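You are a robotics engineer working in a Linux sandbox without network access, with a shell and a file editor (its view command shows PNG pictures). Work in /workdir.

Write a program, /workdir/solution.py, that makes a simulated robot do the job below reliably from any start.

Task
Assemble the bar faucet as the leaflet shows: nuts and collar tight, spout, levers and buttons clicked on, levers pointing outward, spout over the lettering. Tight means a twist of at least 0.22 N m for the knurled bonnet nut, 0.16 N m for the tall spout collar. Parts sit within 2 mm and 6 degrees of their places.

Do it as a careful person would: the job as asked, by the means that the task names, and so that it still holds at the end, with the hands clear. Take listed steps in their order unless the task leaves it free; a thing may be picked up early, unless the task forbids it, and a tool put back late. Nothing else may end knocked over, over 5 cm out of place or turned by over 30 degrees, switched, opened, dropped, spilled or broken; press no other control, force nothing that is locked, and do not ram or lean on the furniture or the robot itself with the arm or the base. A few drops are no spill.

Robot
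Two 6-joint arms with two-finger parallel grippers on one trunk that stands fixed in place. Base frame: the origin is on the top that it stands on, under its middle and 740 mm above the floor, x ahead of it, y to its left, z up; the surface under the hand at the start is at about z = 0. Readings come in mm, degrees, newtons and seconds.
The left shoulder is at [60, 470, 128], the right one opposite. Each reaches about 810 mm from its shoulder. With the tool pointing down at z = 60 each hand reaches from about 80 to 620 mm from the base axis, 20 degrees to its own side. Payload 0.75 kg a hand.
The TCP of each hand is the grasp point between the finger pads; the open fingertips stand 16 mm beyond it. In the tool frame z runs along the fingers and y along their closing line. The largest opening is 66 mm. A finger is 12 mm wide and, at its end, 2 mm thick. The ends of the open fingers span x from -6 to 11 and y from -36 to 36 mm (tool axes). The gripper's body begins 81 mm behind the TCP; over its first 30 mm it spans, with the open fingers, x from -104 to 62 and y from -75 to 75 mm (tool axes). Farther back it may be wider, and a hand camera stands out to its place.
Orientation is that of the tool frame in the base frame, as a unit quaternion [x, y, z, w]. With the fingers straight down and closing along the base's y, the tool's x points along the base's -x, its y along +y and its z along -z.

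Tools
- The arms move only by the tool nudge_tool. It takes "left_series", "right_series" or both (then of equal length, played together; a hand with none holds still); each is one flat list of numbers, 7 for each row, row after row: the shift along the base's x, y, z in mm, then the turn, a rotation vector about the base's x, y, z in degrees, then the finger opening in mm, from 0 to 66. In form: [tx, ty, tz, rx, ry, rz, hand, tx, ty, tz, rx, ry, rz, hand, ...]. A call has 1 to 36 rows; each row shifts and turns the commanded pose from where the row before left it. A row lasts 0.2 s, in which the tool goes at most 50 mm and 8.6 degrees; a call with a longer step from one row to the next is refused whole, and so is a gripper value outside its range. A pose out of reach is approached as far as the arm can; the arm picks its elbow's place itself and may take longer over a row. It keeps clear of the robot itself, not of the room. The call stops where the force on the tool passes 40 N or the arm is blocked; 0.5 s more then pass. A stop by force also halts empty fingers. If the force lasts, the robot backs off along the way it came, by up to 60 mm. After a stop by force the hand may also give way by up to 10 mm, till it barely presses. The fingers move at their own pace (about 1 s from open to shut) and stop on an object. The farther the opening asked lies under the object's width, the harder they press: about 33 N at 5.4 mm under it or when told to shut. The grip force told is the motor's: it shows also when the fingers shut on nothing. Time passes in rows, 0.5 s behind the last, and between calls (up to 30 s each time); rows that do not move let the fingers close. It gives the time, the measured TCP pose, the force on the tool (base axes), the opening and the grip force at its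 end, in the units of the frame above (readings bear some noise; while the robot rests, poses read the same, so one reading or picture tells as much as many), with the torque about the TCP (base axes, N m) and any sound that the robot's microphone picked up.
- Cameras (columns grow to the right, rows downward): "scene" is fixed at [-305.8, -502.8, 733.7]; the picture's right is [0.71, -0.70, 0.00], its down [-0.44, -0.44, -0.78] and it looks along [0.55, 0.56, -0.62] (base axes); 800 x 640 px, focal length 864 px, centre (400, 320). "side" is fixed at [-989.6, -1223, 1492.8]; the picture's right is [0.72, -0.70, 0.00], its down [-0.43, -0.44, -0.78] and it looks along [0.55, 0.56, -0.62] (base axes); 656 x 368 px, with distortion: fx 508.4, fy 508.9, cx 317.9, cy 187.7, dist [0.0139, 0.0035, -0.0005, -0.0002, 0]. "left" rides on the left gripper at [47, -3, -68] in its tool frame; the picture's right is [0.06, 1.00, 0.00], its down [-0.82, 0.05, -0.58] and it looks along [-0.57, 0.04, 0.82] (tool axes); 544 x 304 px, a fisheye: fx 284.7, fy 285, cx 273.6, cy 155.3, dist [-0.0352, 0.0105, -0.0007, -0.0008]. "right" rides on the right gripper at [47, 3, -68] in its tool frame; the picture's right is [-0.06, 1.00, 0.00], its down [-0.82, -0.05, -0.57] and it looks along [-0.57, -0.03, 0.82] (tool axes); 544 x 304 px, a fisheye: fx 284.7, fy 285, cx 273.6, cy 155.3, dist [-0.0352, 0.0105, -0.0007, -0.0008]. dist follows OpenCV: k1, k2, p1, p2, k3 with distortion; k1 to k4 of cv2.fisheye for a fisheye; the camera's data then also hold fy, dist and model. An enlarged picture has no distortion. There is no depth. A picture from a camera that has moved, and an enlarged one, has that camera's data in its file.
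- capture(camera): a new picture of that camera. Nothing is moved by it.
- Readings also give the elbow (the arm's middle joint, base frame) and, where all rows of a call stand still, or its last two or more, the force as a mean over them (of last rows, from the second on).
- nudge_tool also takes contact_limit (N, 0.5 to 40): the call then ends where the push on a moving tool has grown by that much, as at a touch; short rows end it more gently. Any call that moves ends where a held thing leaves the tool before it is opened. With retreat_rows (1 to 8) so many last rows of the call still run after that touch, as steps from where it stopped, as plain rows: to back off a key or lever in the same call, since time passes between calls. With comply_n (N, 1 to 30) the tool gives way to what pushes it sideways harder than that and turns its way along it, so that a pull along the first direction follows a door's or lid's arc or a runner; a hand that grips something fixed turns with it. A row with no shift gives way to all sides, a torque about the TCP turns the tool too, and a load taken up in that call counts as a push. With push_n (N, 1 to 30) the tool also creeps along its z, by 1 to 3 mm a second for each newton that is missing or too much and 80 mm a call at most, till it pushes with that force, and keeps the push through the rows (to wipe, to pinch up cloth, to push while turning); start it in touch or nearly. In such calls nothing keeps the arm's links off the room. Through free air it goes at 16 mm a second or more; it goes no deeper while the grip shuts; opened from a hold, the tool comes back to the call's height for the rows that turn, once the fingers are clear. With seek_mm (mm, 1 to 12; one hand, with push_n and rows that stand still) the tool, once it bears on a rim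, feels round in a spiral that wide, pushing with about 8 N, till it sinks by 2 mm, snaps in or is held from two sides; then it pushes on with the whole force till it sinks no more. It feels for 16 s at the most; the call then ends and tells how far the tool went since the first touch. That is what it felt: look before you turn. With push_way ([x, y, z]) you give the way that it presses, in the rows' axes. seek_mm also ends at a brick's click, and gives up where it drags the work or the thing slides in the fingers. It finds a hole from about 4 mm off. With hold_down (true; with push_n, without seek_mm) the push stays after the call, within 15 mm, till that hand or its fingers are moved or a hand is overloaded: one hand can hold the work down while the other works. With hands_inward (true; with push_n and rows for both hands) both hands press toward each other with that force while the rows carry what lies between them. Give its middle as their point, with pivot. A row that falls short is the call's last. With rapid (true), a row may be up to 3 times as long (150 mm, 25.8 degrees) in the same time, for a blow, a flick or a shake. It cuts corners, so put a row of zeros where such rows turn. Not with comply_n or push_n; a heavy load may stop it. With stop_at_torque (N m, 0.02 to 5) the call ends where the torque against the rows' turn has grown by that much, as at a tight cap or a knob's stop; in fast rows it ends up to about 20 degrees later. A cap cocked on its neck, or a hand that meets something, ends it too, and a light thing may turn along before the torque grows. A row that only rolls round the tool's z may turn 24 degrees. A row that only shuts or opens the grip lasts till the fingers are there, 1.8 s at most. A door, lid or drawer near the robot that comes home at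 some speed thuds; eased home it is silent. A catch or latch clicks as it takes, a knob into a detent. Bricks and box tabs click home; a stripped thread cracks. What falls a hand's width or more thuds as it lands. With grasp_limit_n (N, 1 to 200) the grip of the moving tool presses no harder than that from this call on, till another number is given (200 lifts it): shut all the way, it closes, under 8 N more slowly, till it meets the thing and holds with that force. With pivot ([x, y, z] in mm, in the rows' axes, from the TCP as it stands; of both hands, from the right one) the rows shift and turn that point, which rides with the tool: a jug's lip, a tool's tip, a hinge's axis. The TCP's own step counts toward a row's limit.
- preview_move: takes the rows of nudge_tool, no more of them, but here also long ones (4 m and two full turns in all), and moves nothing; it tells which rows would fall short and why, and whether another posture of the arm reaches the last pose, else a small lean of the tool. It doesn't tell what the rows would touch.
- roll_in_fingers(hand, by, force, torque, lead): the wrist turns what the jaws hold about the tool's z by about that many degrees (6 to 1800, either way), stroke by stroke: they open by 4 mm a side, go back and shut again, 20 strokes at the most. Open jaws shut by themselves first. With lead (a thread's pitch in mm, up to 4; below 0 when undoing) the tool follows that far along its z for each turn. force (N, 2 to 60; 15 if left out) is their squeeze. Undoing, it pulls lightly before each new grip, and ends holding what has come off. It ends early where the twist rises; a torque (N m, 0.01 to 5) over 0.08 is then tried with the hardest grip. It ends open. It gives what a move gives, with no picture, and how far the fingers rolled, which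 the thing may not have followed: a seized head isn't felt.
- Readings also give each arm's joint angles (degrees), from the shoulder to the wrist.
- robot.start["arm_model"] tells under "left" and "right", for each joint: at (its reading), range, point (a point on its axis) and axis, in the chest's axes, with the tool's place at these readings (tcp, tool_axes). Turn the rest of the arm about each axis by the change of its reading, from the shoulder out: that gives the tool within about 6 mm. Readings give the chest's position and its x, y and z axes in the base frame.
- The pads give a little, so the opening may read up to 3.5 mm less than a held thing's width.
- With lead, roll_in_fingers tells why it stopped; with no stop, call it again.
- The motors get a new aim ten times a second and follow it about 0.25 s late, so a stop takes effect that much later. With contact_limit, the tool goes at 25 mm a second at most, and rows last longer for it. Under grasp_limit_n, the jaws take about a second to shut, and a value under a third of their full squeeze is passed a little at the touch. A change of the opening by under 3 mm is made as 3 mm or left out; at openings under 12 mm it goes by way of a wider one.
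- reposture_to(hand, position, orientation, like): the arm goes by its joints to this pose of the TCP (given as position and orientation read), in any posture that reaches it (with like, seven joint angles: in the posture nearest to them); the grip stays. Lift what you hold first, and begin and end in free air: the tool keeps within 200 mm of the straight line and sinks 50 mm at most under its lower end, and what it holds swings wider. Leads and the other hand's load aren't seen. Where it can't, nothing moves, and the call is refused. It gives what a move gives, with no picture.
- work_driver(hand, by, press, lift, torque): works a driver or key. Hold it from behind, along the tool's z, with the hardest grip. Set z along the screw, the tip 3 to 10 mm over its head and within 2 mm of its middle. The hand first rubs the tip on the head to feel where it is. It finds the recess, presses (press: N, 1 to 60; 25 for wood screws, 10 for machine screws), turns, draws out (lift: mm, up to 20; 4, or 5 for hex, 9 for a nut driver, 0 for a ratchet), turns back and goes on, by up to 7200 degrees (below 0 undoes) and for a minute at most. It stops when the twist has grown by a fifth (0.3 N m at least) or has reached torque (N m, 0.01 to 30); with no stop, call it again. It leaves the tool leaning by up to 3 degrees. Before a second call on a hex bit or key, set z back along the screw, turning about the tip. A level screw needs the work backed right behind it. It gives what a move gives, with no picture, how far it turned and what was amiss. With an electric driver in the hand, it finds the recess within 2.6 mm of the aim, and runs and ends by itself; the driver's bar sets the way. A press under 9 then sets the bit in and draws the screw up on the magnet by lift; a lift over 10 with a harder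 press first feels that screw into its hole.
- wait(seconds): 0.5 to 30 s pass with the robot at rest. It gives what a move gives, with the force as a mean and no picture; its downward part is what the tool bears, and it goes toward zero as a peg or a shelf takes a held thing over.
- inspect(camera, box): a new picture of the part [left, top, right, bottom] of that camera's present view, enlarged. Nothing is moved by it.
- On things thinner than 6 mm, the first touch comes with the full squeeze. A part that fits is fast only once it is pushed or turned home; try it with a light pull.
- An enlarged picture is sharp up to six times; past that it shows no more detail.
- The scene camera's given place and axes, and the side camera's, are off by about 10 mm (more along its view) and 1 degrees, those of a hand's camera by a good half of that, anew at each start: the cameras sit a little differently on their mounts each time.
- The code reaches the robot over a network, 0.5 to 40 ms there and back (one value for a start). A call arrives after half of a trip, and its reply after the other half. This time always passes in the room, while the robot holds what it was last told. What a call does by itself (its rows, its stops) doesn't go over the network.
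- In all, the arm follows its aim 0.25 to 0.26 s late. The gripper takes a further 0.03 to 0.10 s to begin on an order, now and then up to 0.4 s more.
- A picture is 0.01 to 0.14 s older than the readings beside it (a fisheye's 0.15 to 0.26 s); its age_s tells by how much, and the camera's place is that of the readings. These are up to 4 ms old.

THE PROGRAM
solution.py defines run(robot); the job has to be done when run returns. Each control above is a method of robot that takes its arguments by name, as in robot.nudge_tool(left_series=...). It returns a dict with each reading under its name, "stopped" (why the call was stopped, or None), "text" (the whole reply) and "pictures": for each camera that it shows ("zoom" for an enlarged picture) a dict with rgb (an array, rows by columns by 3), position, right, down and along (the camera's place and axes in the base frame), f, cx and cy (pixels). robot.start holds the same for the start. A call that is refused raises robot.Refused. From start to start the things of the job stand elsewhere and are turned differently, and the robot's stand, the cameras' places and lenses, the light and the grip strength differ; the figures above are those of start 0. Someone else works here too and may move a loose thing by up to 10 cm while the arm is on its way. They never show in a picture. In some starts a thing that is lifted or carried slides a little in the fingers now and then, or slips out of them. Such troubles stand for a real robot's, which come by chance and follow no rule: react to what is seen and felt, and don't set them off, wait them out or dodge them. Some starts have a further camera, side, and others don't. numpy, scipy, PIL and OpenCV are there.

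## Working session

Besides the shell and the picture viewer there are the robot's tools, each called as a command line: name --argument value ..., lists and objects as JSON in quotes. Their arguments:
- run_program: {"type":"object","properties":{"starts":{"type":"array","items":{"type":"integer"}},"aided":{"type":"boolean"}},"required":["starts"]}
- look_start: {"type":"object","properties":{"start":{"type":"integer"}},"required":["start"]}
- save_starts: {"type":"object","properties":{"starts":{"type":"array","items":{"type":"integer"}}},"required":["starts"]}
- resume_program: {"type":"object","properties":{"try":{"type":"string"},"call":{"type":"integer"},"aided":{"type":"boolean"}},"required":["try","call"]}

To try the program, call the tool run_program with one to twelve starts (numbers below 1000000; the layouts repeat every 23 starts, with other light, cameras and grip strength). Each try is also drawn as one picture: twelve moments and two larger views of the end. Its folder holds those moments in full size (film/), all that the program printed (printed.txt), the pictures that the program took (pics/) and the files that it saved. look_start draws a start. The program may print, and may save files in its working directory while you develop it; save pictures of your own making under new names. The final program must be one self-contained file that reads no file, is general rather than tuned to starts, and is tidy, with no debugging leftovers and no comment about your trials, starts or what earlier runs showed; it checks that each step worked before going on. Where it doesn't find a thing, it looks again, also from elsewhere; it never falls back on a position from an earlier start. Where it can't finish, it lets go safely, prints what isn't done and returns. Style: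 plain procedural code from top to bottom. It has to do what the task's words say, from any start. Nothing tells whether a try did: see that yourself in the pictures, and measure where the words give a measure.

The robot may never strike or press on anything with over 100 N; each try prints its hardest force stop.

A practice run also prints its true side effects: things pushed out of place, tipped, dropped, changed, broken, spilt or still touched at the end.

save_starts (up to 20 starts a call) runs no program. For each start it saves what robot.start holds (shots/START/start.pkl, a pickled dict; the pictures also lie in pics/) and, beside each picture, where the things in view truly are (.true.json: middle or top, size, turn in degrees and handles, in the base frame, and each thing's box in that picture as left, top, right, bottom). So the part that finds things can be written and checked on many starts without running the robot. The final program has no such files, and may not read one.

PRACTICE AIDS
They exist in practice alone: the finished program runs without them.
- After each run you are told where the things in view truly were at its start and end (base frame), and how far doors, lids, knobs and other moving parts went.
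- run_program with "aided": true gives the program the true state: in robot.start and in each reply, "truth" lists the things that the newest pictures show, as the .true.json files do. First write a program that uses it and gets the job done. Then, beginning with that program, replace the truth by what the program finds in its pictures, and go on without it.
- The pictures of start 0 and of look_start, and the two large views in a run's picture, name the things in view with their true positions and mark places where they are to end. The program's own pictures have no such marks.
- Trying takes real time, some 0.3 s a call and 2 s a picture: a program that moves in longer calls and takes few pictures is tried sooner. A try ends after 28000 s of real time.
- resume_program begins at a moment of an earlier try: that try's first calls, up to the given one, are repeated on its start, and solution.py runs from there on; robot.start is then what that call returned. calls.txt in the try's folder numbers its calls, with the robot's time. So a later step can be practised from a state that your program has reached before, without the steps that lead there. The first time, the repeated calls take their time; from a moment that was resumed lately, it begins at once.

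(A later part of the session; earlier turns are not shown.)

```bash
cd /workdir && cat src/70_handle.py
```

```text
# ---------------------------------------------------------------- picking up and setting down

STEEPEST = 58


def in_axes(rotation, covariance):
    both = np.kron(np.eye(2), rotation)
    return both @ covariance @ both.T


def sight_part(arm, part, covariance, earlier=()):
    """Look at a loose part and correct its pose; gives the picture."""
    view = look(arm, middle_of(part), KINDS[part.kind].reach + 22)
    found = fit([view], MODELS[part.kind], part.pose, covariance, 5, 0.45)
    if found is None or found.score < 0.3:
        lose(arm.job, part, f"the {part.kind} is no longer there")
    part.pose = refine([*earlier, view], MODELS[part.kind], found.pose, part.pose, covariance).pose
    return view


def examine(arm, part):
    """Look at a loose part from close by, from two sides where it may be leaning, and at what lies around it."""
    job, reach = arm.job, KINDS[part.kind].reach
    make_way_for(arm)
    arm.opening = WIDE_OPEN
    travel(arm, viewpoint(arm, middle_of(part), 145 + reach))
    if part.kind == "spout":
        view = sight_part(arm, part, spread(5, 2, 3, 5))
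    else:
        view = look(arm, middle_of(part), reach + 32)
        found = identify(job, view, part.pose[:3, 3], [reading(view, part.kind, part.pose, spread(3, 1.5, 2, 4))])
        forget(job, part)
        if found:
            note(job, found)
        if not found or (found.kind, found.colour) != (part.kind, part.colour):
            lose(job, part, f"the {part.kind} is no longer there")
        part = found
    scan(arm)
    weed(job)
    if not on_level_ground(job, part):
        travel(arm, viewpoint(arm, middle_of(part), 145 + reach, heading(arm) + 120))
        sight, doubt = unit(part.pose[:3, 3] - view.pose[:3, 3]), spread(0.7, 0.7, 6, 5)
        doubt[:3, :3] += 7 ** 2 * np.outer(sight, sight)
        sight_part(arm, part, doubt, [view])
    return part


def sight_held(arm):
    """Look how the part lies between the fingers; tells whether it was seen."""
    part, tool = arm.held, tool_pose(arm)
    view = look(arm, apply(tool, part.in_hand[:3, 3]), KINDS[part.kind].reach + 22)
    best = None
    for slide, swing, tries in ((2.5, 6, 6), (6, 20, 16)):
        doubt = in_axes(tool[:3, :3], np.diag(np.r_[slide, 0.5, slide, np.radians([1, swing, 2])] ** 2))
        found = fit([view], MODELS[part.kind], view.tool @ part.in_hand, doubt, tries)
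        if found and found.score > (best.score + 0.06 if best else 0.25):
            best = found
        if best and best.score > 0.45:
            break
    if best:
        part.in_hand = inverse(view.tool) @ best.pose
    return best is not None


def ease(arm, tree, goal, hand, offset):
    """The cost of going to a tool pose from some way off; infinite where there is no room."""
    room, height = room_at(arm, tree, goal, hand)
    if room > 2 and height > 1.5:
        room = min(room, room_at(arm, tree, pose(offset) @ goal, hand)[0], 22)
        if room > 2:
            joints = joints_for(arm, pose(offset) @ goal) / DEGREE
            return 150 / room + 0.04 * abs(joints[5]) + 0.05 * abs(joints[3]) + 0.2 * max(50 - joints[ELBOW], 0)
    return np.inf


def opening_for(part):
    return min(KINDS[part.kind].width + 20, WIDE_OPEN)


def way_in(part, goal):
    """From where the hand comes to grip a part: from above, but to the spout from under its arch."""
    return -60 * goal[:3, 2] if part.kind == "spout" else 38 * UP


def grips(arm, part, frame):
    """The grips that the arm has room for on a part that lies so, best first: tool poses in the part's axes."""
    spec, up = KINDS[part.kind], frame[2, :3]
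    tree, hand = obstacles(arm.job, but=part), hand_balls(opening_for(part))
    yaws, pitches, choices, own = spec.yaws, spec.pitches, [], cKDTree(surface(MODELS[part.kind], pose()))
    if up[2] < np.cos(10 * DEGREE) and yaws is ANY_WAY:
        yaws = np.degrees(np.arctan2(up[1], up[0])) + np.array([0, 180])
        pitches = sorted({*pitches, *range(-180, 180, 15)})
    for yaw, pitch, shift in product(yaws, pitches, spec.shifts):
        hold = spec.hold * np.clip(2 * np.cos(pitch * DEGREE), -1, 1)
        grip = pose((0, shift, hold), about("z", yaw) @ about("y", pitch) @ DOWN) @ pose(-spec.pinch)
        steepness = angle_between(-grip[:3, 2], up)
        if steepness < STEEPEST and (own.query(apply(grip, HAND_BALLS[:, :3]))[0] > HAND_BALLS[:, 3] + 8).all():
            cost = ease(arm, tree, frame @ grip, hand, way_in(part, frame @ grip)) + 0.5 * abs(pitch) + 0.3 * abs(shift) + 0.2 * steepness
            choices.append(Record(cost=cost + 40 * (abs(pitch) > STEEPEST), pose=grip, slant=abs(pitch)))
    return sorted((choice for choice in choices if choice.cost < np.inf), key=lambda choice: choice.cost)


def ways_down(arm, tree, frame, yaws, part, in_hand, over):
    """The costs and yaws at which a part, held so, can be brought down to the frame, best first."""
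    hand = hand_balls(KINDS[part.kind].width + 12)
    return sorted((ease(arm, tree, twisted(frame, np.eye(6)[5] * yaw * DEGREE) @ inverse(in_hand), hand, UP * over), yaw) for yaw in yaws)


def take_hold(arm, part, grip):
    spec, offset = KINDS[part.kind], way_in(part, part.pose @ grip)
    arm.opening = opening_for(part)
    travel(arm, pose(offset) @ part.pose @ grip)
    first = sight_part(arm, part, spread(3, 1.5, 1.5, 3))
    lower(arm, pose(unit(offset) * (min(spec.half - spec.hold, 8) + 8)) @ part.pose @ grip, spec.pinch, 2.5, unit(offset))
    sight_part(arm, part, spread(1.5, 1.2, 1.5, 2), [first])
    lower(arm, part.pose @ grip, spec.pinch, 1.3, unit(offset))
    need(np.linalg.norm(miss(arm, part.pose @ grip, spec.pinch)) < 5, f"the fingers cannot get at the {part.kind}")
    set_fingers(arm, 0, grasp_limit_n=spec.squeeze)
    part.home, part.in_hand = part.pose, inverse(tool_pose(arm)) @ part.pose
    part.in_hand[1, 3] -= apply(part.in_hand, apply(grip, spec.pinch))[1]
    if abs(arm.width - spec.width + 1) > 4:
        lose(arm.job, part, f"the fingers missed the {part.kind}")
    forget(arm.job, part)
    arm.held = part


def pick(arm, part, grip):
    take_hold(arm, part, grip)
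    if part.kind == "spout":
        move(arm, pose(part.pose[:3, 2] * 60) @ tool_pose(arm), 8)
    else:
        rise(arm, 35)
    sight_held(arm)


def draw_back(arm, distance):
    """Draw the empty hand back along its fingers."""
    goal = tool_pose(arm) @ pose((0, 0, -distance))
    if joints_for(arm, goal) is None:
        rise(arm, distance)
    else:
        move(arm, goal, 15)


def let_go(arm):
    part, arm.held = arm.held, None
    set_fingers(arm, arm.width + 13)
    if part.kind == "spout":
        draw_back(arm, 60)
    else:
        rise(arm, 60)


def free_place(arm, part, in_hand, reachers):
    """A pose on the bare table, within the reach of these arms, where a part held so can be stood upright
    or else be laid ready for that; or None."""
    job, spec, rest = arm.job, KINDS[part.kind], np.eye(3)
    stands = angle_between(in_hand[:3, 2], -UP) < STEEPEST
    if not stands:
        rest = DOWN @ in_hand[:3, :3]
        lean = np.degrees(np.arctan2(rest[0, 2], rest[2, 2]))
        rest = about("y", np.copysign(90, lean) - lean) @ rest
    tree, height = obstacles(job, but=part), -surface(MODELS[part.kind], pose(rotation=rest))[:, 2].min()
    places = np.array([(x, y, height) for x in range(110, 460, 15) for y in range(-300, 301, 15)], float)
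    room = tree.query(places)[0] - spec.reach
    for step in ring(spec.reach + 15, 0, count=8)[:, :3]:
        room -= 100 * (floor_at(job, places + step) > 0)
    span = np.max([np.hypot(*(places - other.pivots[0])[:, :2].T) for other in reachers], 0)
    merit = np.minimum(room, 55) - 0.5 * np.maximum(span - 500, 0) - 0.03 * np.linalg.norm(places - job.body[:3, 3], axis=1)
    for index in np.argsort(-merit)[:60:4]:
        for cost, yaw in ways_down(arm, tree, pose(places[index], rest), ANY_WAY[::2], part, in_hand, 30)[:8]:
            place = pose(places[index], about("z", yaw) @ rest)
            if cost < 30 and room[index] > 15 and (stands or any(
                    then.slant < STEEPEST and then.cost < 55 for then in grips(arm, part, place))):
                return place
    return None


def set_down(arm, place):
    part, over = arm.held, 65 if arm.held.kind == "spout" else 28
    travel(arm, raised(place @ inverse(part.in_hand), over))
    sight_held(arm)
    lower(arm, raised(place @ inverse(part.in_hand), over - 18), part.in_hand[:3, 3], 1.5)
    lower(arm, raised(place @ inverse(part.in_hand), -0.5), part.in_hand[:3, 3], 4)
    part.pose = pose((*apply(tool_pose(arm), part.in_hand[:3, 3])[:2], place[2, 3]), place[:3, :3])
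    let_go(arm)
    arm.job.loose.append(part)


def mounting_way(arm, spot, part, in_hand):
    """The cost and the yaw of mounting a part that is held so."""
    tree, frame = obstacles(arm.job, but=part, port=spot.y), arm.job.body @ pose((0, spot.y, spot.release))
    return ways_down(arm, tree, frame, spot.yaws, part, in_hand, spot.entry - spot.release + 22)[0]


def plan_for(job, part, spot, arms):
    """An arm and a grip with which the part can be mounted, or else also a place to stand it for a better grip; or None."""
    options = sorted(((grip, arm) for arm in arms for grip in grips(arm, part, part.pose)), key=lambda option: option[0].cost)
    direct = [Record(cost=grip.cost + mounting_way(arm, spot, part, inverse(grip.pose))[0], arm=arm, grip=grip.pose, place=None)
              for grip, arm in [option for option in options if option[0].slant <= KINDS[part.kind].slant][:14]]
    direct = min((plan for plan in direct if plan.cost < np.inf), key=lambda plan: plan.cost, default=None)
    if part.kind == "spout" or direct and direct.cost < 90:
        return direct
    for grip, arm in options[:6]:
        place = free_place(arm, part, inverse(grip.pose), [arm, nearest_arm(job, apply(job.body, (0, spot.y, 0)))])
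        if place is not None:
            return Record(arm=arm, grip=grip.pose, place=place)
    return direct


def fetch(job, spot):
    """Get the part for a spot into a hand that can mount it."""
    for _ in range(4):
        parts = find(job, spot)
        for part in parts:
            plan = plan_for(job, part, spot, job.arms)
            if plan:
                break
        arm = plan.arm if plan else nearest_arm(job, middle_of(part))
        part = examine(arm, part)
        plan = plan_for(job, part, spot, [arm]) or plan_for(job, part, spot, job.arms)
        if not plan:
            lose(job, part, f"there is no room to grip the {part.kind}")
        if plan.arm is not arm:
            continue
        pick(arm, part, plan.grip)
        if plan.place is None:
            return arm
        set_down(arm, plan.place)
    need(False, f"the {spot.kind} could not be brought into reach")
```

```bash
cd /workdir && cat src/80_mount.py src/90_run.py; cat dev/harness.py
```

```text
# ---------------------------------------------------------------- mounting

THREAD_PITCH = 1.5
THREAD_TURN = 1080
# The twist to be read at the wrist: what the task asks for, the wrist's own friction and a margin.
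TIGHT = {"nut": 0.38, "collar": 0.32}
FINGERTIP = np.array([3.5, 0, 15])
NUT_PINCH = np.array([0.5, 0, 12])


def assembly(job, but=None):
    return joined([BARE_BODY] + [placed(MODELS[spot.kind], spot.seat) for spot in job.steps
                                 if spot.on and spot is not but and spot.kind != "seal"])


def fit_body(job, view, guess, doubts):
    for doubt in doubts:
        found = fit([view], assembly(job), guess, doubt, 3, 0.45)
        if found and found.score > 0.38 and (found.score - 0.2) * found.count ** 0.5 > 2.4:
            job.body = found.pose
            return True
    return False


def mask_held(view, part):
    """Blank out what a held part hides; the cover's holes can be seen through."""
    frame, blank = view.tool @ part.in_hand, np.zeros_like(view.mask)
    hides = blank.copy()
    for solid in MODELS[part.kind].rods:
        cover(hides, project(view, surface(make_model([np.zeros((0, 6))], [rod(solid.start, solid.end, solid.radius + 2)]), frame)))
    if part.kind == "cover":
        for port in (-1, 0, 1):
            top, bottom = (cover(blank.copy(), project(view, apply(frame, ring(13.6, z, port * PORT_SPACING)[:, :3]))) for z in (8, -8))
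            hides &= ~(top & bottom)
    view.mask |= hides


def sight_body(arm):
    job = arm.job
    view = look(arm, apply(job.body, (0, 0, -10)), 120)
    if arm.held:
        mask_held(view, arm.held)
    need(fit_body(job, view, job.body, [spread(2, 1, 0.2, 1), spread(8, 1, 0.2, 3)]), "the tap body is not where it was")


def sight_through_cover(arm):
    """Correct the body's pose by the little of it that shows around the held cover and through its holes."""
    view = look(arm, apply(arm.job.body, (0, 0, -10)), 120)
    mask_held(view, arm.held)
    found = fit([view], BARE_BODY, arm.job.body, spread(1.5, 0.5, 0.1, 0.5), 3)
    if found and found.score > 0.35 and found.count > 40:
        arm.job.body = found.pose


def regain_body(arm):
    """Look for the tap body from above: where it was, or else wherever its light block shows."""
    job, views = arm.job, []
    make_way_for(arm)
    arm.opening = WIDE_OPEN
    for yaw in (0, 90, -90, 150):
        travel(arm, viewpoint(arm, apply(job.body, (0, 0, -20)), 280, yaw))
        views.append(look(arm))
        guess = job.body
        if len(views) > 2:
            free = floor_at(job, np.insert(CELLS, 2, 0, 2).reshape(-1, 3), body=False).reshape(CELLS.shape[:2]) == 0
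            lightness = np.clip(mosaic(views, PORT_TOP + BLOCK_TOP)[..., 1], 0, 0.35) * free
            lightness *= np.linalg.norm(CELLS - job.body[:2, 3], axis=2) < 240
            guess = raised(best_rectangle(lightness, BLOCK_HALF, 12, range(-60, 61, 2)), PORT_TOP)
        if fit_body(job, look(arm, apply(guess, (0, 0, -10)), 140), guess, [spread(7, 1, 0.2, 3)]):
            return
    need(False, "the tap body was not found")


def held_at(arm):
    """The held part's pose in the tap body's axes."""
    return inverse(arm.job.body) @ tool_pose(arm) @ arm.held.in_hand


def goal_at(arm, spot, height):
    """The tool pose that holds the part over its spot at this height."""
    return arm.job.body @ pose((0, spot.y, height), spot.seat[:3, :3]) @ inverse(arm.held.in_hand)


def foot(part):
    return apply(part.in_hand, (0, 0, -KINDS[part.kind].half))


def aim_at(arm, spot):
    """Choose how the held part is to be turned on its spot."""
    cost, yaw = mounting_way(arm, spot, arm.held, arm.held.in_hand)
    need(cost < np.inf, f"there is no room to mount the {spot.kind} as it is held")
    spot.seat = pose((0, spot.y, spot.release if spot.kind in TIGHT else spot.height), about("z", yaw))


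def sight_load(arm):
    need(sight_held(arm), f"the {arm.held.kind} is not seen between the fingers")


def bring_over(arm, spot):
    """Carry the held part to just over its spot, looking at both on the way down."""
    travel(arm, goal_at(arm, spot, spot.entry + 22))
    sight_load(arm)
    if spot.kind != "cover":
        sight_body(arm)
    lower(arm, goal_at(arm, spot, spot.entry + 9), foot(arm.held), 2.5)
    sight_load(arm)
    if spot.kind == "cover":
        sight_through_cover(arm)
    lower(arm, goal_at(arm, spot, spot.entry + 3), foot(arm.held), 0.8)


def sink(arm, spot, step=7):
    """Go down in short steps till the part is where it is let go or is held up; tells whether it has gone on."""
    tips = apply(inverse(arm.held.in_hand), FINGERTIP + [[-5, 0, 0], [5, 0, 0]])[:, 2].min()
    release, now, stalls = max(spot.release, spot.rim - tips), held_at(arm)[2, 3], 0
    while now > release + 1 and stalls < 2:
        aim = max(release, now - step)
        inch(arm, goal_at(arm, spot, aim), foot(arm.held))
        before, now = now, held_at(arm)[2, 3]
        stalls = stalls + 1 if before - now < 0.25 * (before - aim) else 0
    centred = np.hypot(*miss(arm, goal_at(arm, spot, now), foot(arm.held))[:2]) < 1
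    return now < min(spot.release + 4, spot.entry - 1) or now < release + 1 and centred


def put_on(arm, spot):
    """Lower the held part onto its spot and let go; where it catches, lift it and aim anew."""
    job = arm.job
    spot.snaps, spot.turned = job.snaps, 0
    aim_at(arm, spot)
    if spot.kind == "cover":
        travel(arm, pose(job.body[:3, 0] * -65) @ goal_at(arm, spot, spot.entry + 45))
        sight_body(arm)
    for _ in range(3):
        bring_over(arm, spot)
        if sink(arm, spot):
            return leave_on(arm, spot)
        rise(arm, spot.entry + 22 - held_at(arm)[2, 3])
        sight_load(arm)
        aim_at(arm, spot)
    need(False, f"the {spot.kind} does not go on")


def leave_on(arm, spot):
    """Let go of a part on its spot; the spout is pushed home first."""
    if spot.kind == "spout":
        press_home(arm, spot)
    spot.on = True
    let_go(arm)


def take_again(job, spot, seen):
    """Grip a lever or the spout on its spot and turn it the right way."""
    part, spot.on = make_part(spot.kind, job.body @ seen, spot.colour), False
    options = [(grip, arm) for arm in job.arms for grip in grips(arm, part, part.pose) if grip.slant <= KINDS[spot.kind].slant]
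    spot.on = True
    need(options, f"there is no room to grip the {spot.kind}")
    grip, arm = min(options, key=lambda option: option[0].cost)
    make_way_for(arm)
    take_hold(arm, part, grip.pose)
    part.fitted = True
    move(arm, goal_at(arm, spot, held_at(arm)[2, 3]), 5)
    inch(arm, goal_at(arm, spot, held_at(arm)[2, 3]), foot(part))
    leave_on(arm, spot)
    return arm


def stand_over(job, spot, tip, height, opening):
    """Bring a point of the nearer hand, fingers down, to this height on a spot's axis; gives the arm."""
    arm = nearest_arm(job, apply(job.body, (0, spot.y, 0)))
    make_way_for(arm)
    tree, hand = obstacles(job, port=spot.y), hand_balls(opening)

    def goal(yaw, over):
        return pose(apply(job.body, (0, spot.y, height + over)), about("z", yaw) @ DOWN) @ pose(-tip)

    yaw = min(range(-180, 180, 15), key=lambda yaw: ease(arm, tree, goal(yaw, 0), hand, UP * 45) + 0.02 * abs(yaw - heading(arm)))
    arm.opening = opening
    travel(arm, goal(yaw, 45))
    sight_body(arm)
    lower(arm, goal(yaw, 0), tip, 1.5)
    return arm


def wound(arm):
    """How far the wrist has rolled clockwise, in degrees."""
    return arm.joints[5] / DEGREE * np.sign(arm.axes[5] @ arm.home[:3, 2])


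def twist(arm):
    """The torque with which the wrist turns its load clockwise."""
    return -arm.torques[5] * np.sign(arm.axes[5] @ arm.home[:3, 2])


def regrip(arm, spot):
    """Wind the wrist back with the fingers open and take hold of the nut or the collar."""
    spec = KINDS[spot.kind]
    roll(arm, -160 - wound(arm), 22)
    sight_body(arm)
    for _ in range(4):
        goal = pose(apply(arm.job.body @ spot.seat, (0, 0, spec.hold)), about("z", heading(arm)) @ DOWN) @ pose(-NUT_PINCH)
        error = miss(arm, goal, NUT_PINCH)
        if np.hypot(*error[:2]) < 1 and abs(error[2]) < 3 and angle_between(tool_pose(arm)[:3, 2], -UP) < 1.2:
            break
        inch(arm, goal, NUT_PINCH)
    set_fingers(arm, 0, grasp_limit_n=200)
    need(abs(arm.width - spec.width + 1) < 3, f"the fingers missed the {spot.kind}")


def stroke(arm, spot):
    """Turn the nut or the collar as far as the wrist goes, slowly near its seat; tells whether it came tight."""
    start, stopped, target, tight = wound(arm), False, TIGHT[spot.kind], False
    if spot.turned < THREAD_TURN - 70:
        stopped = roll(arm, min(165 - start, THREAD_TURN - 60 - spot.turned), 12, stop_at_torque=0.2)["stopped"]
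    if not stopped and wound(arm) < 130:
        stopped = roll(arm, 135 - wound(arm), 3, stop_at_torque=0.1)["stopped"]
    if stopped:
        bear_down(arm, 10)
        count = 0
        while count < 2 and wound(arm) < 166 and twist(arm) < target + 0.2:
            roll(arm, 1.2, 8)
            count = count + 1 if twist(arm) > target else 0
        tight = twist(arm) > target
        roll(arm, -1, 8)
    spot.turned += wound(arm) - start
    spot.seat[2, 3] = spot.height + THREAD_PITCH * max(THREAD_TURN - spot.turned, 0) / 360
    return tight


def screw_down(job, spot):
    """Turn a nut or the collar down its thread, stroke by stroke, and then tight; the hand leans on it to keep the body still."""
    spec = KINDS[spot.kind]
    arm = stand_over(job, spot, NUT_PINCH, spot.seat[2, 3] + spec.hold, spec.width + 13)
    for _ in range(7):
        regrip(arm, spot)
        bear_down(arm, 10)
        tight = stroke(arm, spot)
        bear_down(arm, 0)
        set_fingers(arm, spec.width + 13)
        if tight:
            break
    rise(arm, 60)
    need(tight, f"the {spot.kind} does not come tight")
    spot.fast, spot.seat[2, 3] = True, spot.height
    return arm


def press_home(arm, spot):
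    """Push down ever harder till the part is heard to snap in."""
    for force in (10, 15, 20, 24, 27, 27):
        if arm.job.snaps == spot.snaps:
            bear_down(arm, force)
    bear_down(arm, 0)
    spot.fast = arm.job.snaps > spot.snaps


def click_on(job, spot):
    """Press a lever or a button home with the shut fingertips; on a lever they bear in its hollow."""
    arm = stand_over(job, spot, FINGERTIP, spot.height + (10 if spot.kind == "lever" else 7), 0)
    press_home(arm, spot)
    rise(arm, 60)
    set_fingers(arm, WIDE_OPEN)
    return arm


def check_seal(arm, spot):
    """A seal shows black in its bore, and the rim of its hole tells how deep it lies."""
    job = arm.job
    view = look(arm, apply(job.body, (0, spot.y, -8)), 25)
    eye = apply(inverse(job.body), view.pose[:3, 3]) - [0, spot.y, 0]
    away = np.degrees(np.arctan2(-eye[1], -eye[0]))
    top = ring(5.5, spot.height + 5.3, spot.y, arc=(away - 90, away + 90))
    if tint_shares(view, apply(job.body, top[:, :3]))["black"] < 0.5:
        spot.on, job.lost_at = False, apply(job.body, (0, spot.y, 0))
        need(False, "the seal is not in its port")
    hole = make_model([ring(3, 5.3, count=20)])
    guesses = [job.body @ pose((0, spot.y, height)) for height in np.arange(spot.height, 7, 3)]
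    fits = [refine([view], hole, guess, guess, spread(0.4, 1.5, 0.5, 0.1)) for guess in guesses]
    merits = [found.merit if found else 0 for found in fits]
    if max(merits[2:]) > max(*merits[:2], 35):
        rise(stand_over(job, spot, FINGERTIP, -4, 0), 60)
        need(False, "the seal had to be pushed down")


def check_part(arm, spot):
    """The pose of the part on a spot, in the body's axes. One that sits askew counts as loose again."""
    job, spec = arm.job, KINDS[spot.kind]
    seat = job.body @ spot.seat
    others = placed(assembly(job, but=spot), inverse(spot.seat)).rods
    model = make_model([MODELS[spot.kind].edges], MODELS[spot.kind].rods + [rod(r.start, r.end, r.radius, False) for r in others])
    view = look(arm, apply(seat, spec.middle), spec.reach + 25)
    found = fit([view], model, seat, spread(0.7, 2, 1, 4), 4, 0.5)
    if not found or found.score < 0.4:
        wider = fit([view], model, raised(seat, (spot.entry - spot.height) / 2), spread(4, 12, 8, 10), 16, 0.55)
        found = wider if wider and wider.score > (found.score + 0.08 if found else 0) else found
    if found and found.score > 0.28:
        seen = inverse(job.body) @ found.pose
        shift = seen[:3, 3] - spot.seat[:3, 3]
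        if np.hypot(*shift[:2]) < 2.5 and abs(shift[2]) < 4 and angle_between(seen[:3, 2], UP) < 5:
            return seen
    need(not spot.fast or spot.kind in ("cover", "cartridge"), f"the {spot.kind} is not seen well on its spot")
    spot.on, job.lost_at = False, seat[:3, 3]
    if found and found.score > 0.35:
        note(job, make_part(spot.kind, found.pose, spot.colour))
    need(False, f"the {spot.kind} does not sit right")


def check(job, spot, arm):
    """Look at the part on a spot, from where the given hand is or else from a new side; gives how far it is turned."""
    if arm is None or spot.kind in ("cover", "spout"):
        place = apply(job.body @ spot.seat, KINDS[spot.kind].middle)
        arm = arm or nearest_arm(job, place)
        make_way_for(arm)
        arm.opening = WIDE_OPEN
        travel(arm, viewpoint(arm, place, 140 + KINDS[spot.kind].reach, RANDOM.uniform(-90, 90)))
    sight_body(arm)
    return check_seal(arm, spot) if spot.kind == "seal" else check_part(arm, spot)

# ---------------------------------------------------------------- the job

ATTEMPTS = 8


def set_up(job):
    """Calibrate both arms on the tap body, and survey the table."""
    seen = []
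    for arm in job.arms:
        make_way_for(arm)
        seen.append(calibrate(arm))
    agreed = np.mean(seen, 0)
    job.body = body_at(*agreed)
    for arm, body in zip(job.arms, seen):
        rebase(arm, body, agreed)
    survey(job)


def carry_out(job, spot):
    """Put a part on its spot, set it straight and make it fast, looking at it after each of these."""
    arm = None
    if not spot.on:
        arm = fetch(job, spot)
        put_on(arm, spot)
    for _ in range(5):
        seen = check(job, spot, arm)
        askew = spot.kind in ("lever", "spout") and angle_between(seen[:3, 0], spot.seat[:3, 0]) > 3.5
        if askew or spot.kind == "spout" and not spot.fast:
            arm = take_again(job, spot, seen)
        elif spot.fast:
            return
        elif spot.kind in TIGHT:
            arm = screw_down(job, spot)
        else:
            arm = click_on(job, spot)
    need(False, f"the {spot.kind} does not come home")


def free_hand(arm):
    """Take a hand up and out of the work; only a loose part comes along."""
    if arm.held and arm.held.fitted:
        arm.held = None
    if tool_pose(arm)[2, 3] > 200:
        return
    if arm.held:
        rise(arm, 60)
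    else:
        if arm.opening < arm.width - 3:
            set_fingers(arm, arm.width + 13)
        draw_back(arm, 55)


def put_away(arm):
    """Set down what a hand holds: where it was picked up, or else on the bare table."""
    part, place = arm.held, None
    make_way_for(arm)
    sight_held(arm)
    if part.kind != "spout" and ways_down(arm, obstacles(arm.job), part.home, [0], part, part.in_hand, 30)[0][0] == np.inf:
        place = free_place(arm, part, part.in_hand, [arm])
    set_down(arm, part.home if place is None else place)


def recover(job):
    """After a mishap: free the hands, find the tap body again and set down what is held."""
    for arm in job.arms:
        free_hand(arm)
    regain_body(min(job.arms, key=lambda arm: (arm.held is not None, np.linalg.norm(tool_pose(arm)[:3, 3] - job.body[:3, 3]))))
    for arm in job.arms:
        if arm.held:
            put_away(arm)


def finish(job):
    """Leave both hands empty, open and clear of the work."""
    for arm in job.arms:
        free_hand(arm)
        if arm.held:
            put_away(arm)
        park(arm)
        set_fingers(arm, WIDE_OPEN)


def succeeds(action, *arguments):
    try:
        action(*arguments)
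    except Exception as trouble:
        print(f"Trouble: {trouble}")
        return False
    return True


def run(robot):
    job = Record(robot=robot, steps=leaflet_steps(), body=body_at(290, 0, 0), loose=[], slabs=[], fixtures=[], snaps=0, surveys=0)
    job.arms, job.lost_at = [make_arm(job, side) for side in ("left", "right")], None
    if any(succeeds(set_up, job) for _ in range(2)):
        for spot in job.steps:
            for _ in range(ATTEMPTS):
                spot.done = succeeds(carry_out, job, spot)
                if spot.done:
                    break
                any(succeeds(recover, job) for _ in range(3))
            if not spot.done:
                break
    any(succeeds(finish, job) for _ in range(3))
    undone = [spot.name for spot in job.steps if not spot.done]
    print("Not done: " + ", ".join(undone) + "." if undone else "The faucet is assembled.")

# ======== dev harness
import pickle, time as _time, os, traceback
LOG=Record(calls=0,views=0,pics=0,stack=[],t0=_time.time(),reply=None,out=open('log.txt','w'),rec=open('log.pkl','wb'),job=None,step='')
np.set_printoptions(precision=1,suppress=True,linewidth=200)
_plain=('left_','right_','time_s','chest','left joints','right joints','stops so')
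def say(*a): print('#%d v%d'%(LOG.calls,LOG.views),' '*len(LOG.stack),*a,file=LOG.out,flush=True)
def _rec(kind,**d): pickle.dump((kind,d),LOG.rec); LOG.rec.flush()
def _tag(): return LOG.step+':'+'/'.join(LOG.stack[-2:])
def _spy(robot):
    def wrap(name):
        f=getattr(robot,name)
        def g(**k):
            r=f(**k); LOG.calls+=1
            if name in('capture','inspect'): LOG.pics+=1
            elif name!='preview_move':
                LOG.reply=r
                odd=[l for l in r['text'].split('\n') if l and not l.startswith(_plain)]
                if odd: say('!!',' | '.join(odd).replace('; the commanded pose is now the measured one','')[:200])
                _rec('move',call=LOG.calls,tag=_tag(),args={a:b for a,b in k.items()},reply={a:b for a,b in r.items() if a not in('pictures','text')})
            return r
        return g
    return Record(start=robot.start,Refused=robot.Refused,**{n:wrap(n) for n in('nudge_tool','capture','inspect','preview_move','roll_in_fingers','wait','reposture_to')})
_make_view=make_view
def make_view(arm,picture):
    v=_make_view(arm,picture); v.index=LOG.views; LOG.views+=1
    _rec('view',tag=_tag(),call=LOG.calls,n=LOG.pics,side=arm.side,width=arm.width,joints=arm.joints,offsets=arm.offsets,mount=arm.mount,shift=arm.shift,table=arm.table,body=arm.job.body,pic={k:x for k,x in picture.items() if k!='rgb'})
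    return v
_fit=fit
def _mname(model): return next((k for k,m in MODELS.items() if m is model),'BARE' if model is BARE_BODY else None)
def fit(views,model,guess,cov,*a,**k):
    t=_time.process_time(); f=_fit(views,model,guess,cov,*a,**k)
    _rec('fit',tag=_tag(),views=[v.index for v in views],model=_mname(model) or model,guess=guess,cov=cov,found=f,cpu=_time.process_time()-t)
    if LOG.stack and LOG.stack[-1] not in('identify','find_spout','examine','calibrate'):
        say('fit',_mname(model) or 'asm',f and '%.2f n%d moved %s'%(f.score,f.count,twist_between(guess,f.pose)/np.repeat([1,DEGREE],3)))
    return f
def _pose(P): return '%s tilt %.0f yaw %.0f'%(P[:3,3],angle_between(P[:3,2],UP),np.degrees(np.arctan2(P[1,0],P[0,0])))
def _brief(x):
    if isinstance(x,Record):
        if hasattr(x,'side'): return x.side
        if hasattr(x,'entry'): return '<%s %d>'%(x.kind,round(x.y/50))
        if hasattr(x,'kind'): return '(%s %s %s m%.1f)'%(x.colour or '',x.kind,_pose(x.pose),getattr(x,'merit',0))
        if hasattr(x,'grip'): return 'plan %s cost %.0f slant %.0f place %s'%(x.arm.side,getattr(x,'cost',-1),angle_between(x.grip[:3,2],-UP),x.place is not None and _pose(x.place))
        return ''
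    if isinstance(x,np.ndarray): return _pose(x) if x.shape==(4,4) else str(x) if x.size<7 else ''
    if isinstance(x,(list,tuple)): return '['+' '.join(_brief(y) for y in x[:6])+']'
    return '%.1f'%x if isinstance(x,float) else str(x)
def _world(job): return dict(body=job.body,loose=[Record(**vars(p)) for p in job.loose],slabs=job.slabs,fixtures=job.fixtures,leaflet=getattr(job,'leaflet',None),steps=job.steps,
    arms=[{k:v for k,v in vars(a).items() if k not in('job','lens')} for a in job.arms])
def _trace(name,after=None,enter=True):
    f=globals().get(name)
    if f is None: return
    def g(*a,**k):
        if name=='carry_out': LOG.step='%s%d'%(a[1].kind[:4],round(a[1].y/50))
        if name in('set_up','carry_out'): LOG.job=a[0]
        if name in('carry_out','plan_for','recover','finish'): _rec('world',tag=_tag()+'>'+name,call=LOG.calls,**_world(a[0]))
        if enter: say(name,*map(_brief,a))
        LOG.stack.append(name); t=_time.process_time()
        try: r=f(*a,**k)
        finally: LOG.stack.pop()
        if after: say('->',name,after(r,*a),'cpu %.1f'%(_time.process_time()-t))
        return r
    globals()[name]=g
def _arm(arm): return 'w %.1f tq %s'%(arm.width,arm.torques)
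for _n in 'set_up carry_out fetch pick set_down put_on bring_over leave_on check screw_down click_on take_again recover regain_body finish put_away free_hand stand_over clear_way'.split(): _trace(_n)
_res=lambda r,*a:_brief(r)
_trace('calibrate',_res); _trace('find_spout',lambda r,job,*a:_brief(job.loose)+' boards '+' '.join(_pose(s.pose) for s in a[1]))
_trace('survey',lambda r,job:''.join('\n      '+_brief(p) for p in sorted(job.loose,key=lambda p:p.kind)))
_trace('scan',enter=False); _trace('identify',lambda r,job,view,place,*a:'at %s %s'%(place[:2],_brief(r)),False)
_trace('examine',_res); _trace('plan_for',_res,False); _trace('find',lambda r,*a:len(r),False)
_trace('take_hold',lambda r,arm,*a:_arm(arm)); _trace('sight_held',lambda r,arm:'%s %s z %s'%(r,arm.held.in_hand[:3,3],arm.held.in_hand[:3,2]*10),False)
_trace('sight_through_cover',lambda r,arm:_pose(arm.job.body),False); _trace('sight_part',enter=False); _trace('sight_body',lambda r,arm:_pose(arm.job.body),False)
_trace('bring_over',lambda r,arm,spot:_pose(held_at(arm)),False)
_trace('sink',lambda r,arm,*a:str(r)+' '+_pose(held_at(arm))+' '+_arm(arm),False)
_trace('stroke',lambda r,arm,spot:'%s turned %.0f'%(r,spot.turned),False); _trace('press_home',lambda r,arm,spot:'%s tip %s'%(spot.fast,apply(inverse(arm.job.body)@tool_pose(arm),FINGERTIP)),False)
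_trace('check_part',_res,False); _trace('check_seal',_res,False)
def succeeds(action,*arguments):
    try: action(*arguments)
    except Exception as trouble:
        say('TROUBLE',traceback.format_exc() if not isinstance(trouble,RuntimeError) else '%s @ %s'%(trouble,'/'.join(f.name for f in traceback.extract_tb(trouble.__traceback__) if f.name not in('g','need','succeeds'))))
        print('#%d %s: %s'%(LOG.calls,LOG.step,repr(trouble) if not isinstance(trouble,RuntimeError) else trouble)); LOG.troubles=getattr(LOG,'troubles',0)+1
        if LOG.troubles>globals().get('MAX_TROUBLES',14): raise KeyboardInterrupt
        return False
    return True
_run=run
def run(robot):
    _rec('start',start=robot.start)
    try: (globals().get('experiment') or _run)(_spy(robot))
    except (Exception,KeyboardInterrupt): print(traceback.format_exc()[-300:])
    finally:
        if LOG.job: _rec('world',tag='end',call=LOG.calls,**_world(LOG.job))
        print('calls',LOG.calls,'pics',LOG.pics,'real %.0f'%(_time.time()-LOG.t0),'cpu %.0f'%_time.process_time())
```

```bash
cd /workdir && cat dev/off.py && cat dev/ed.py && cat lg && cat dev/sv.py && grep -n "spout" runs/030_start7/log.txt | head -30
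```

```text
import pickle,glob,sys,time,os
sys.path.insert(0,'dev')
from plot import *
exec(''.join(open(f).read() for f in sorted(glob.glob('src/*.py'))))
np.set_printoptions(precision=2,suppress=True,linewidth=170)
def draw(v,model,frame,im=None,col=(0,255,0),sc=1,gamma=.75,all=False):
    if im is None: im=cv2.resize((255*(v.rgb[...,::-1]/255.)**gamma).astype(np.uint8),None,fx=sc,fy=sc,interpolation=cv2.INTER_CUBIC if sc>1 else cv2.INTER_AREA)
    if model is not None and frame is not None:
        px=project(v,visible_edges(v,model,frame)[:,:3]) if all else edges_in_picture(v,model,frame)[1]
        for u in (px+.5)*sc-.5:
            if abs(u).max()<4000: cv2.circle(im,(int(u[0]*16),int(u[1]*16)),12,col,-1,cv2.LINE_AA,4)
    return im
def text(im,t,y=12): cv2.putText(im,t,(3,y),0,0.42,(0,255,255),1,cv2.LINE_AA); return im
def open_run(run):
    d=glob.glob('runs/%s'%run)[0]; D=dict(view=[],fit=[],move=[],world=[],start=[],dir=d); f=open(d+'/log.pkl','rb')
    while True:
        try: k,x=pickle.load(f); D[k].append(x)
        except Exception: break
    D['start']=D['start'][0]['start']; D['views']=D['view']; D['fits']=D['fit']
    for f in D['fits']:
        if isinstance(f['model'],str): f['name']=f['model']; f['model']=MODELS.get(f['model'],BARE_BODY)
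    D['files']=sorted((p for p in glob.glob(d+'/pics/*.png') if not os.path.basename(p).startswith('000')),key=lambda p:int(os.path.basename(p).split('_')[0]))
    job=D['job']=Record(robot=Record(start=D['start']),body=np.eye(4),snaps=0,surveys=1); job.arms=[make_arm(job,s) for s in('left','right')]
    return D
def set_world(D,call):
    w=[w for w in D['world'] if w['call']<=call][-1] if any(w['call']<=call for w in D['world']) else D['world'][0]; job=D['job']
    for k in('body','slabs','fixtures','leaflet','steps'): setattr(job,k,w[k])
    job.loose=list(w['loose'])
    for a,s in zip(job.arms,w['arms']): vars(a).update(s)
    return job
def get_view(D,i):
    e=D['views'][i]; a=D['job'].arms[e['side']=='right']
    for k in('joints','width','offsets','mount','table'): setattr(a,k,e[k])
    d=e['shift']-a.shift; a.shift=a.shift+d; a.pivots=a.pivots+d; a.home=pose(d)@a.home
    rgb=cv2.imread(D['files'][e['n']-1])[...,::-1].copy() if e['n'] else D['start']['pictures'][e['side']]['rgb']
    v=make_view(a,{**e['pic'],'rgb':rgb}); v.tag=e['tag']; v.index=i; v.body=e['body']; return v
def true_things(start):
    import json
    seen={}
    for f in glob.glob('/workdir/shots/%d/pics/*.true.json'%(start%23)):
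        for t in json.load(open(f))['things']: seen[t['name'],tuple(t['centre'])]=t
    return list(seen.values())
import re
def sub(fn,a,b,n=1):
    p='/workdir/src/'+fn; s=open(p).read(); assert s.count(a)>=1,(fn,a); assert n==0 or s.count(a)==n,(fn,a,s.count(a)); open(p,'w').write(s.replace(a,b))
def func(fn,name,new):
    p='/workdir/src/'+fn; s=open(p).read(); m=re.search(r'^def %s\(.*?(?=^\S|\Z)'%name,s[0:],re.S|re.M)
    i=s.index('def %s('%name) if s.startswith('def %s('%name) else s.index('\ndef %s('%name)+1
    m=re.search(r'\n\n\n(?=\S)|\n*\Z',s[i:]); j=i+m.start()
    open(p,'w').write(s[:i]+new.strip('\n')+s[j:] if new.strip() else s[:i]+s[j:].lstrip('\n'))
#!/bin/bash
# ./lg run first last : the trace between two calls, without routine lines
awk -v a=$2 -v b=$3 '{n=substr($1,2)+0; if($1!~/^#/) n=last; last=n; if(n>=a&&n<=b) print}' /workdir/runs/$1/log.txt | grep -v -E "identify at.*None|-> find [0-9]|take_hold (left|right)| fetch |bring_over (left|right)|leave_on|put_on" | sed -e 's/  */ /g; s/\[ /[/g; s/ cpu 0\.[0-9]//' | cut -c1-${4:-170}
# montage of a run's views: sv.py run "selection" [size] [x: no fits]; draws the best fit made on each
exec(open('dev/off.py').read())
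D=open_run(sys.argv[1]); N=len(D['views']); sel=eval(sys.argv[2]); S=int(sys.argv[3]) if len(sys.argv)>3 else 300; ims=[]
if isinstance(sel,str): sel=[i for i,e in enumerate(D['views']) if sel in e['tag']]
for i in sel:
    v=get_view(D,i%N); im=draw(v,None,None); t='%d #%d %s'%(i%N,D['views'][i]['call'],v.tag[:5]+v.tag[5:].split('/')[-1])
    fs=[f for f in D['fits'] if i%N==f['views'][-1] and f['found']]
    if fs:
        f=max(fs,key=lambda f:(f['found'].merit/100-.2)*f['found'].count**.5); t+=' %s %.2f'%(f.get('name','')[:4],f['found'].score)
        if len(sys.argv)<=4: draw(v,f['model'],f['found'].pose,im)
    ims.append(text(cv2.resize(im,(S,S*im.shape[0]//im.shape[1]),interpolation=cv2.INTER_AREA if S<im.shape[1] else cv2.INTER_CUBIC),t))
grid(ims,max(1,1500//S),'m0.png')
7:#82 v46    find_spout  [     ] [ ]
8:#82 v46    -> find_spout [( spout [ 367.9 -366.4   53.2] tilt 2 yaw -7 minf)] boards [311.1 224.8  10. ] tilt 0 yaw -5 [ 285.4 -295.4   10. ] tilt 0 yaw -1 cpu 1.1
73:      ( spout [ 367.9 -366.4   53.2] tilt 2 yaw -7 minf) cpu 53.0
647:#863 v315  carry_out  <spout 0>
648:#863 v315   fetch  <spout 0>
651:#863 v315    examine right ( spout [ 367.9 -366.4   53.2] tilt 2 yaw -7 minf)
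652:#865 v316      fit spout 0.57 n183 moved [  1.2   1.8  -0.7  -1.9  -0.9 -12.5]
655:#870 v320      fit spout 0.59 n140 moved [-0.2 -0.7  0.2  0.2 -0.2 -0.9]
656:#870 v320    -> examine ( spout [ 368.9 -365.    53. ] tilt 3 yaw -20 minf) cpu 2.0
658:#870 v320  TROUBLE there is no room to grip the spout @ carry_out/fetch
664:#874 v322  carry_out  <spout 0>
665:#874 v322   fetch  <spout 0>
668:#874 v322    examine right ( spout [ 368.9 -365.    53. ] tilt 3 yaw -20 minf)
669:#876 v323      fit spout 0.51 n162 moved [ 0.8  0.1 -1.8  0.3  0.7 -0.1]
673:#882 v328      fit spout 0.55 n163 moved [-1.2 -0.2  1.4 -0.5 -0.6  0.6]
674:#882 v328    -> examine ( spout [ 368.8 -365.1   52.7] tilt 4 yaw -19 minf) cpu 2.5
676:#882 v328  TROUBLE there is no room to grip the spout @ carry_out/fetch
682:#886 v330  carry_out  <spout 0>
683:#886 v330   fetch  <spout 0>
686:#886 v330    examine right ( spout [ 368.8 -365.1   52.7] tilt 4 yaw -19 minf)
687:#889 v331      fit spout 0.52 n158 moved [-0.  -0.   1.7  0.1 -0.3 -0.4]
690:#894 v335      fit spout 0.56 n159 moved [-0.2 -0.3 -1.6  0.   0.6  0.5]
691:#894 v335    -> examine ( spout [ 368.8 -365.4   52.9] tilt 4 yaw -19 minf) cpu 1.7
693:#894 v335  TROUBLE there is no room to grip the spout @ carry_out/fetch
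699:#898 v337  carry_out  <spout 0>
700:#898 v337   fetch  <spout 0>
703:#898 v337    examine right ( spout [ 368.8 -365.4   52.9] tilt 4 yaw -19 minf)
704:#901 v338      fit spout 0.53 n159 moved [-0.1  0.5  1.3  0.1 -0.3 -0.3]
708:#907 v343      fit spout 0.55 n163 moved [-0.2 -0.4 -2.  -0.2  0.4  0.6]
709:#907 v343    -> examine ( spout [ 368.8 -365.2   52.4] tilt 4 yaw -19 minf) cpu 2.5
```

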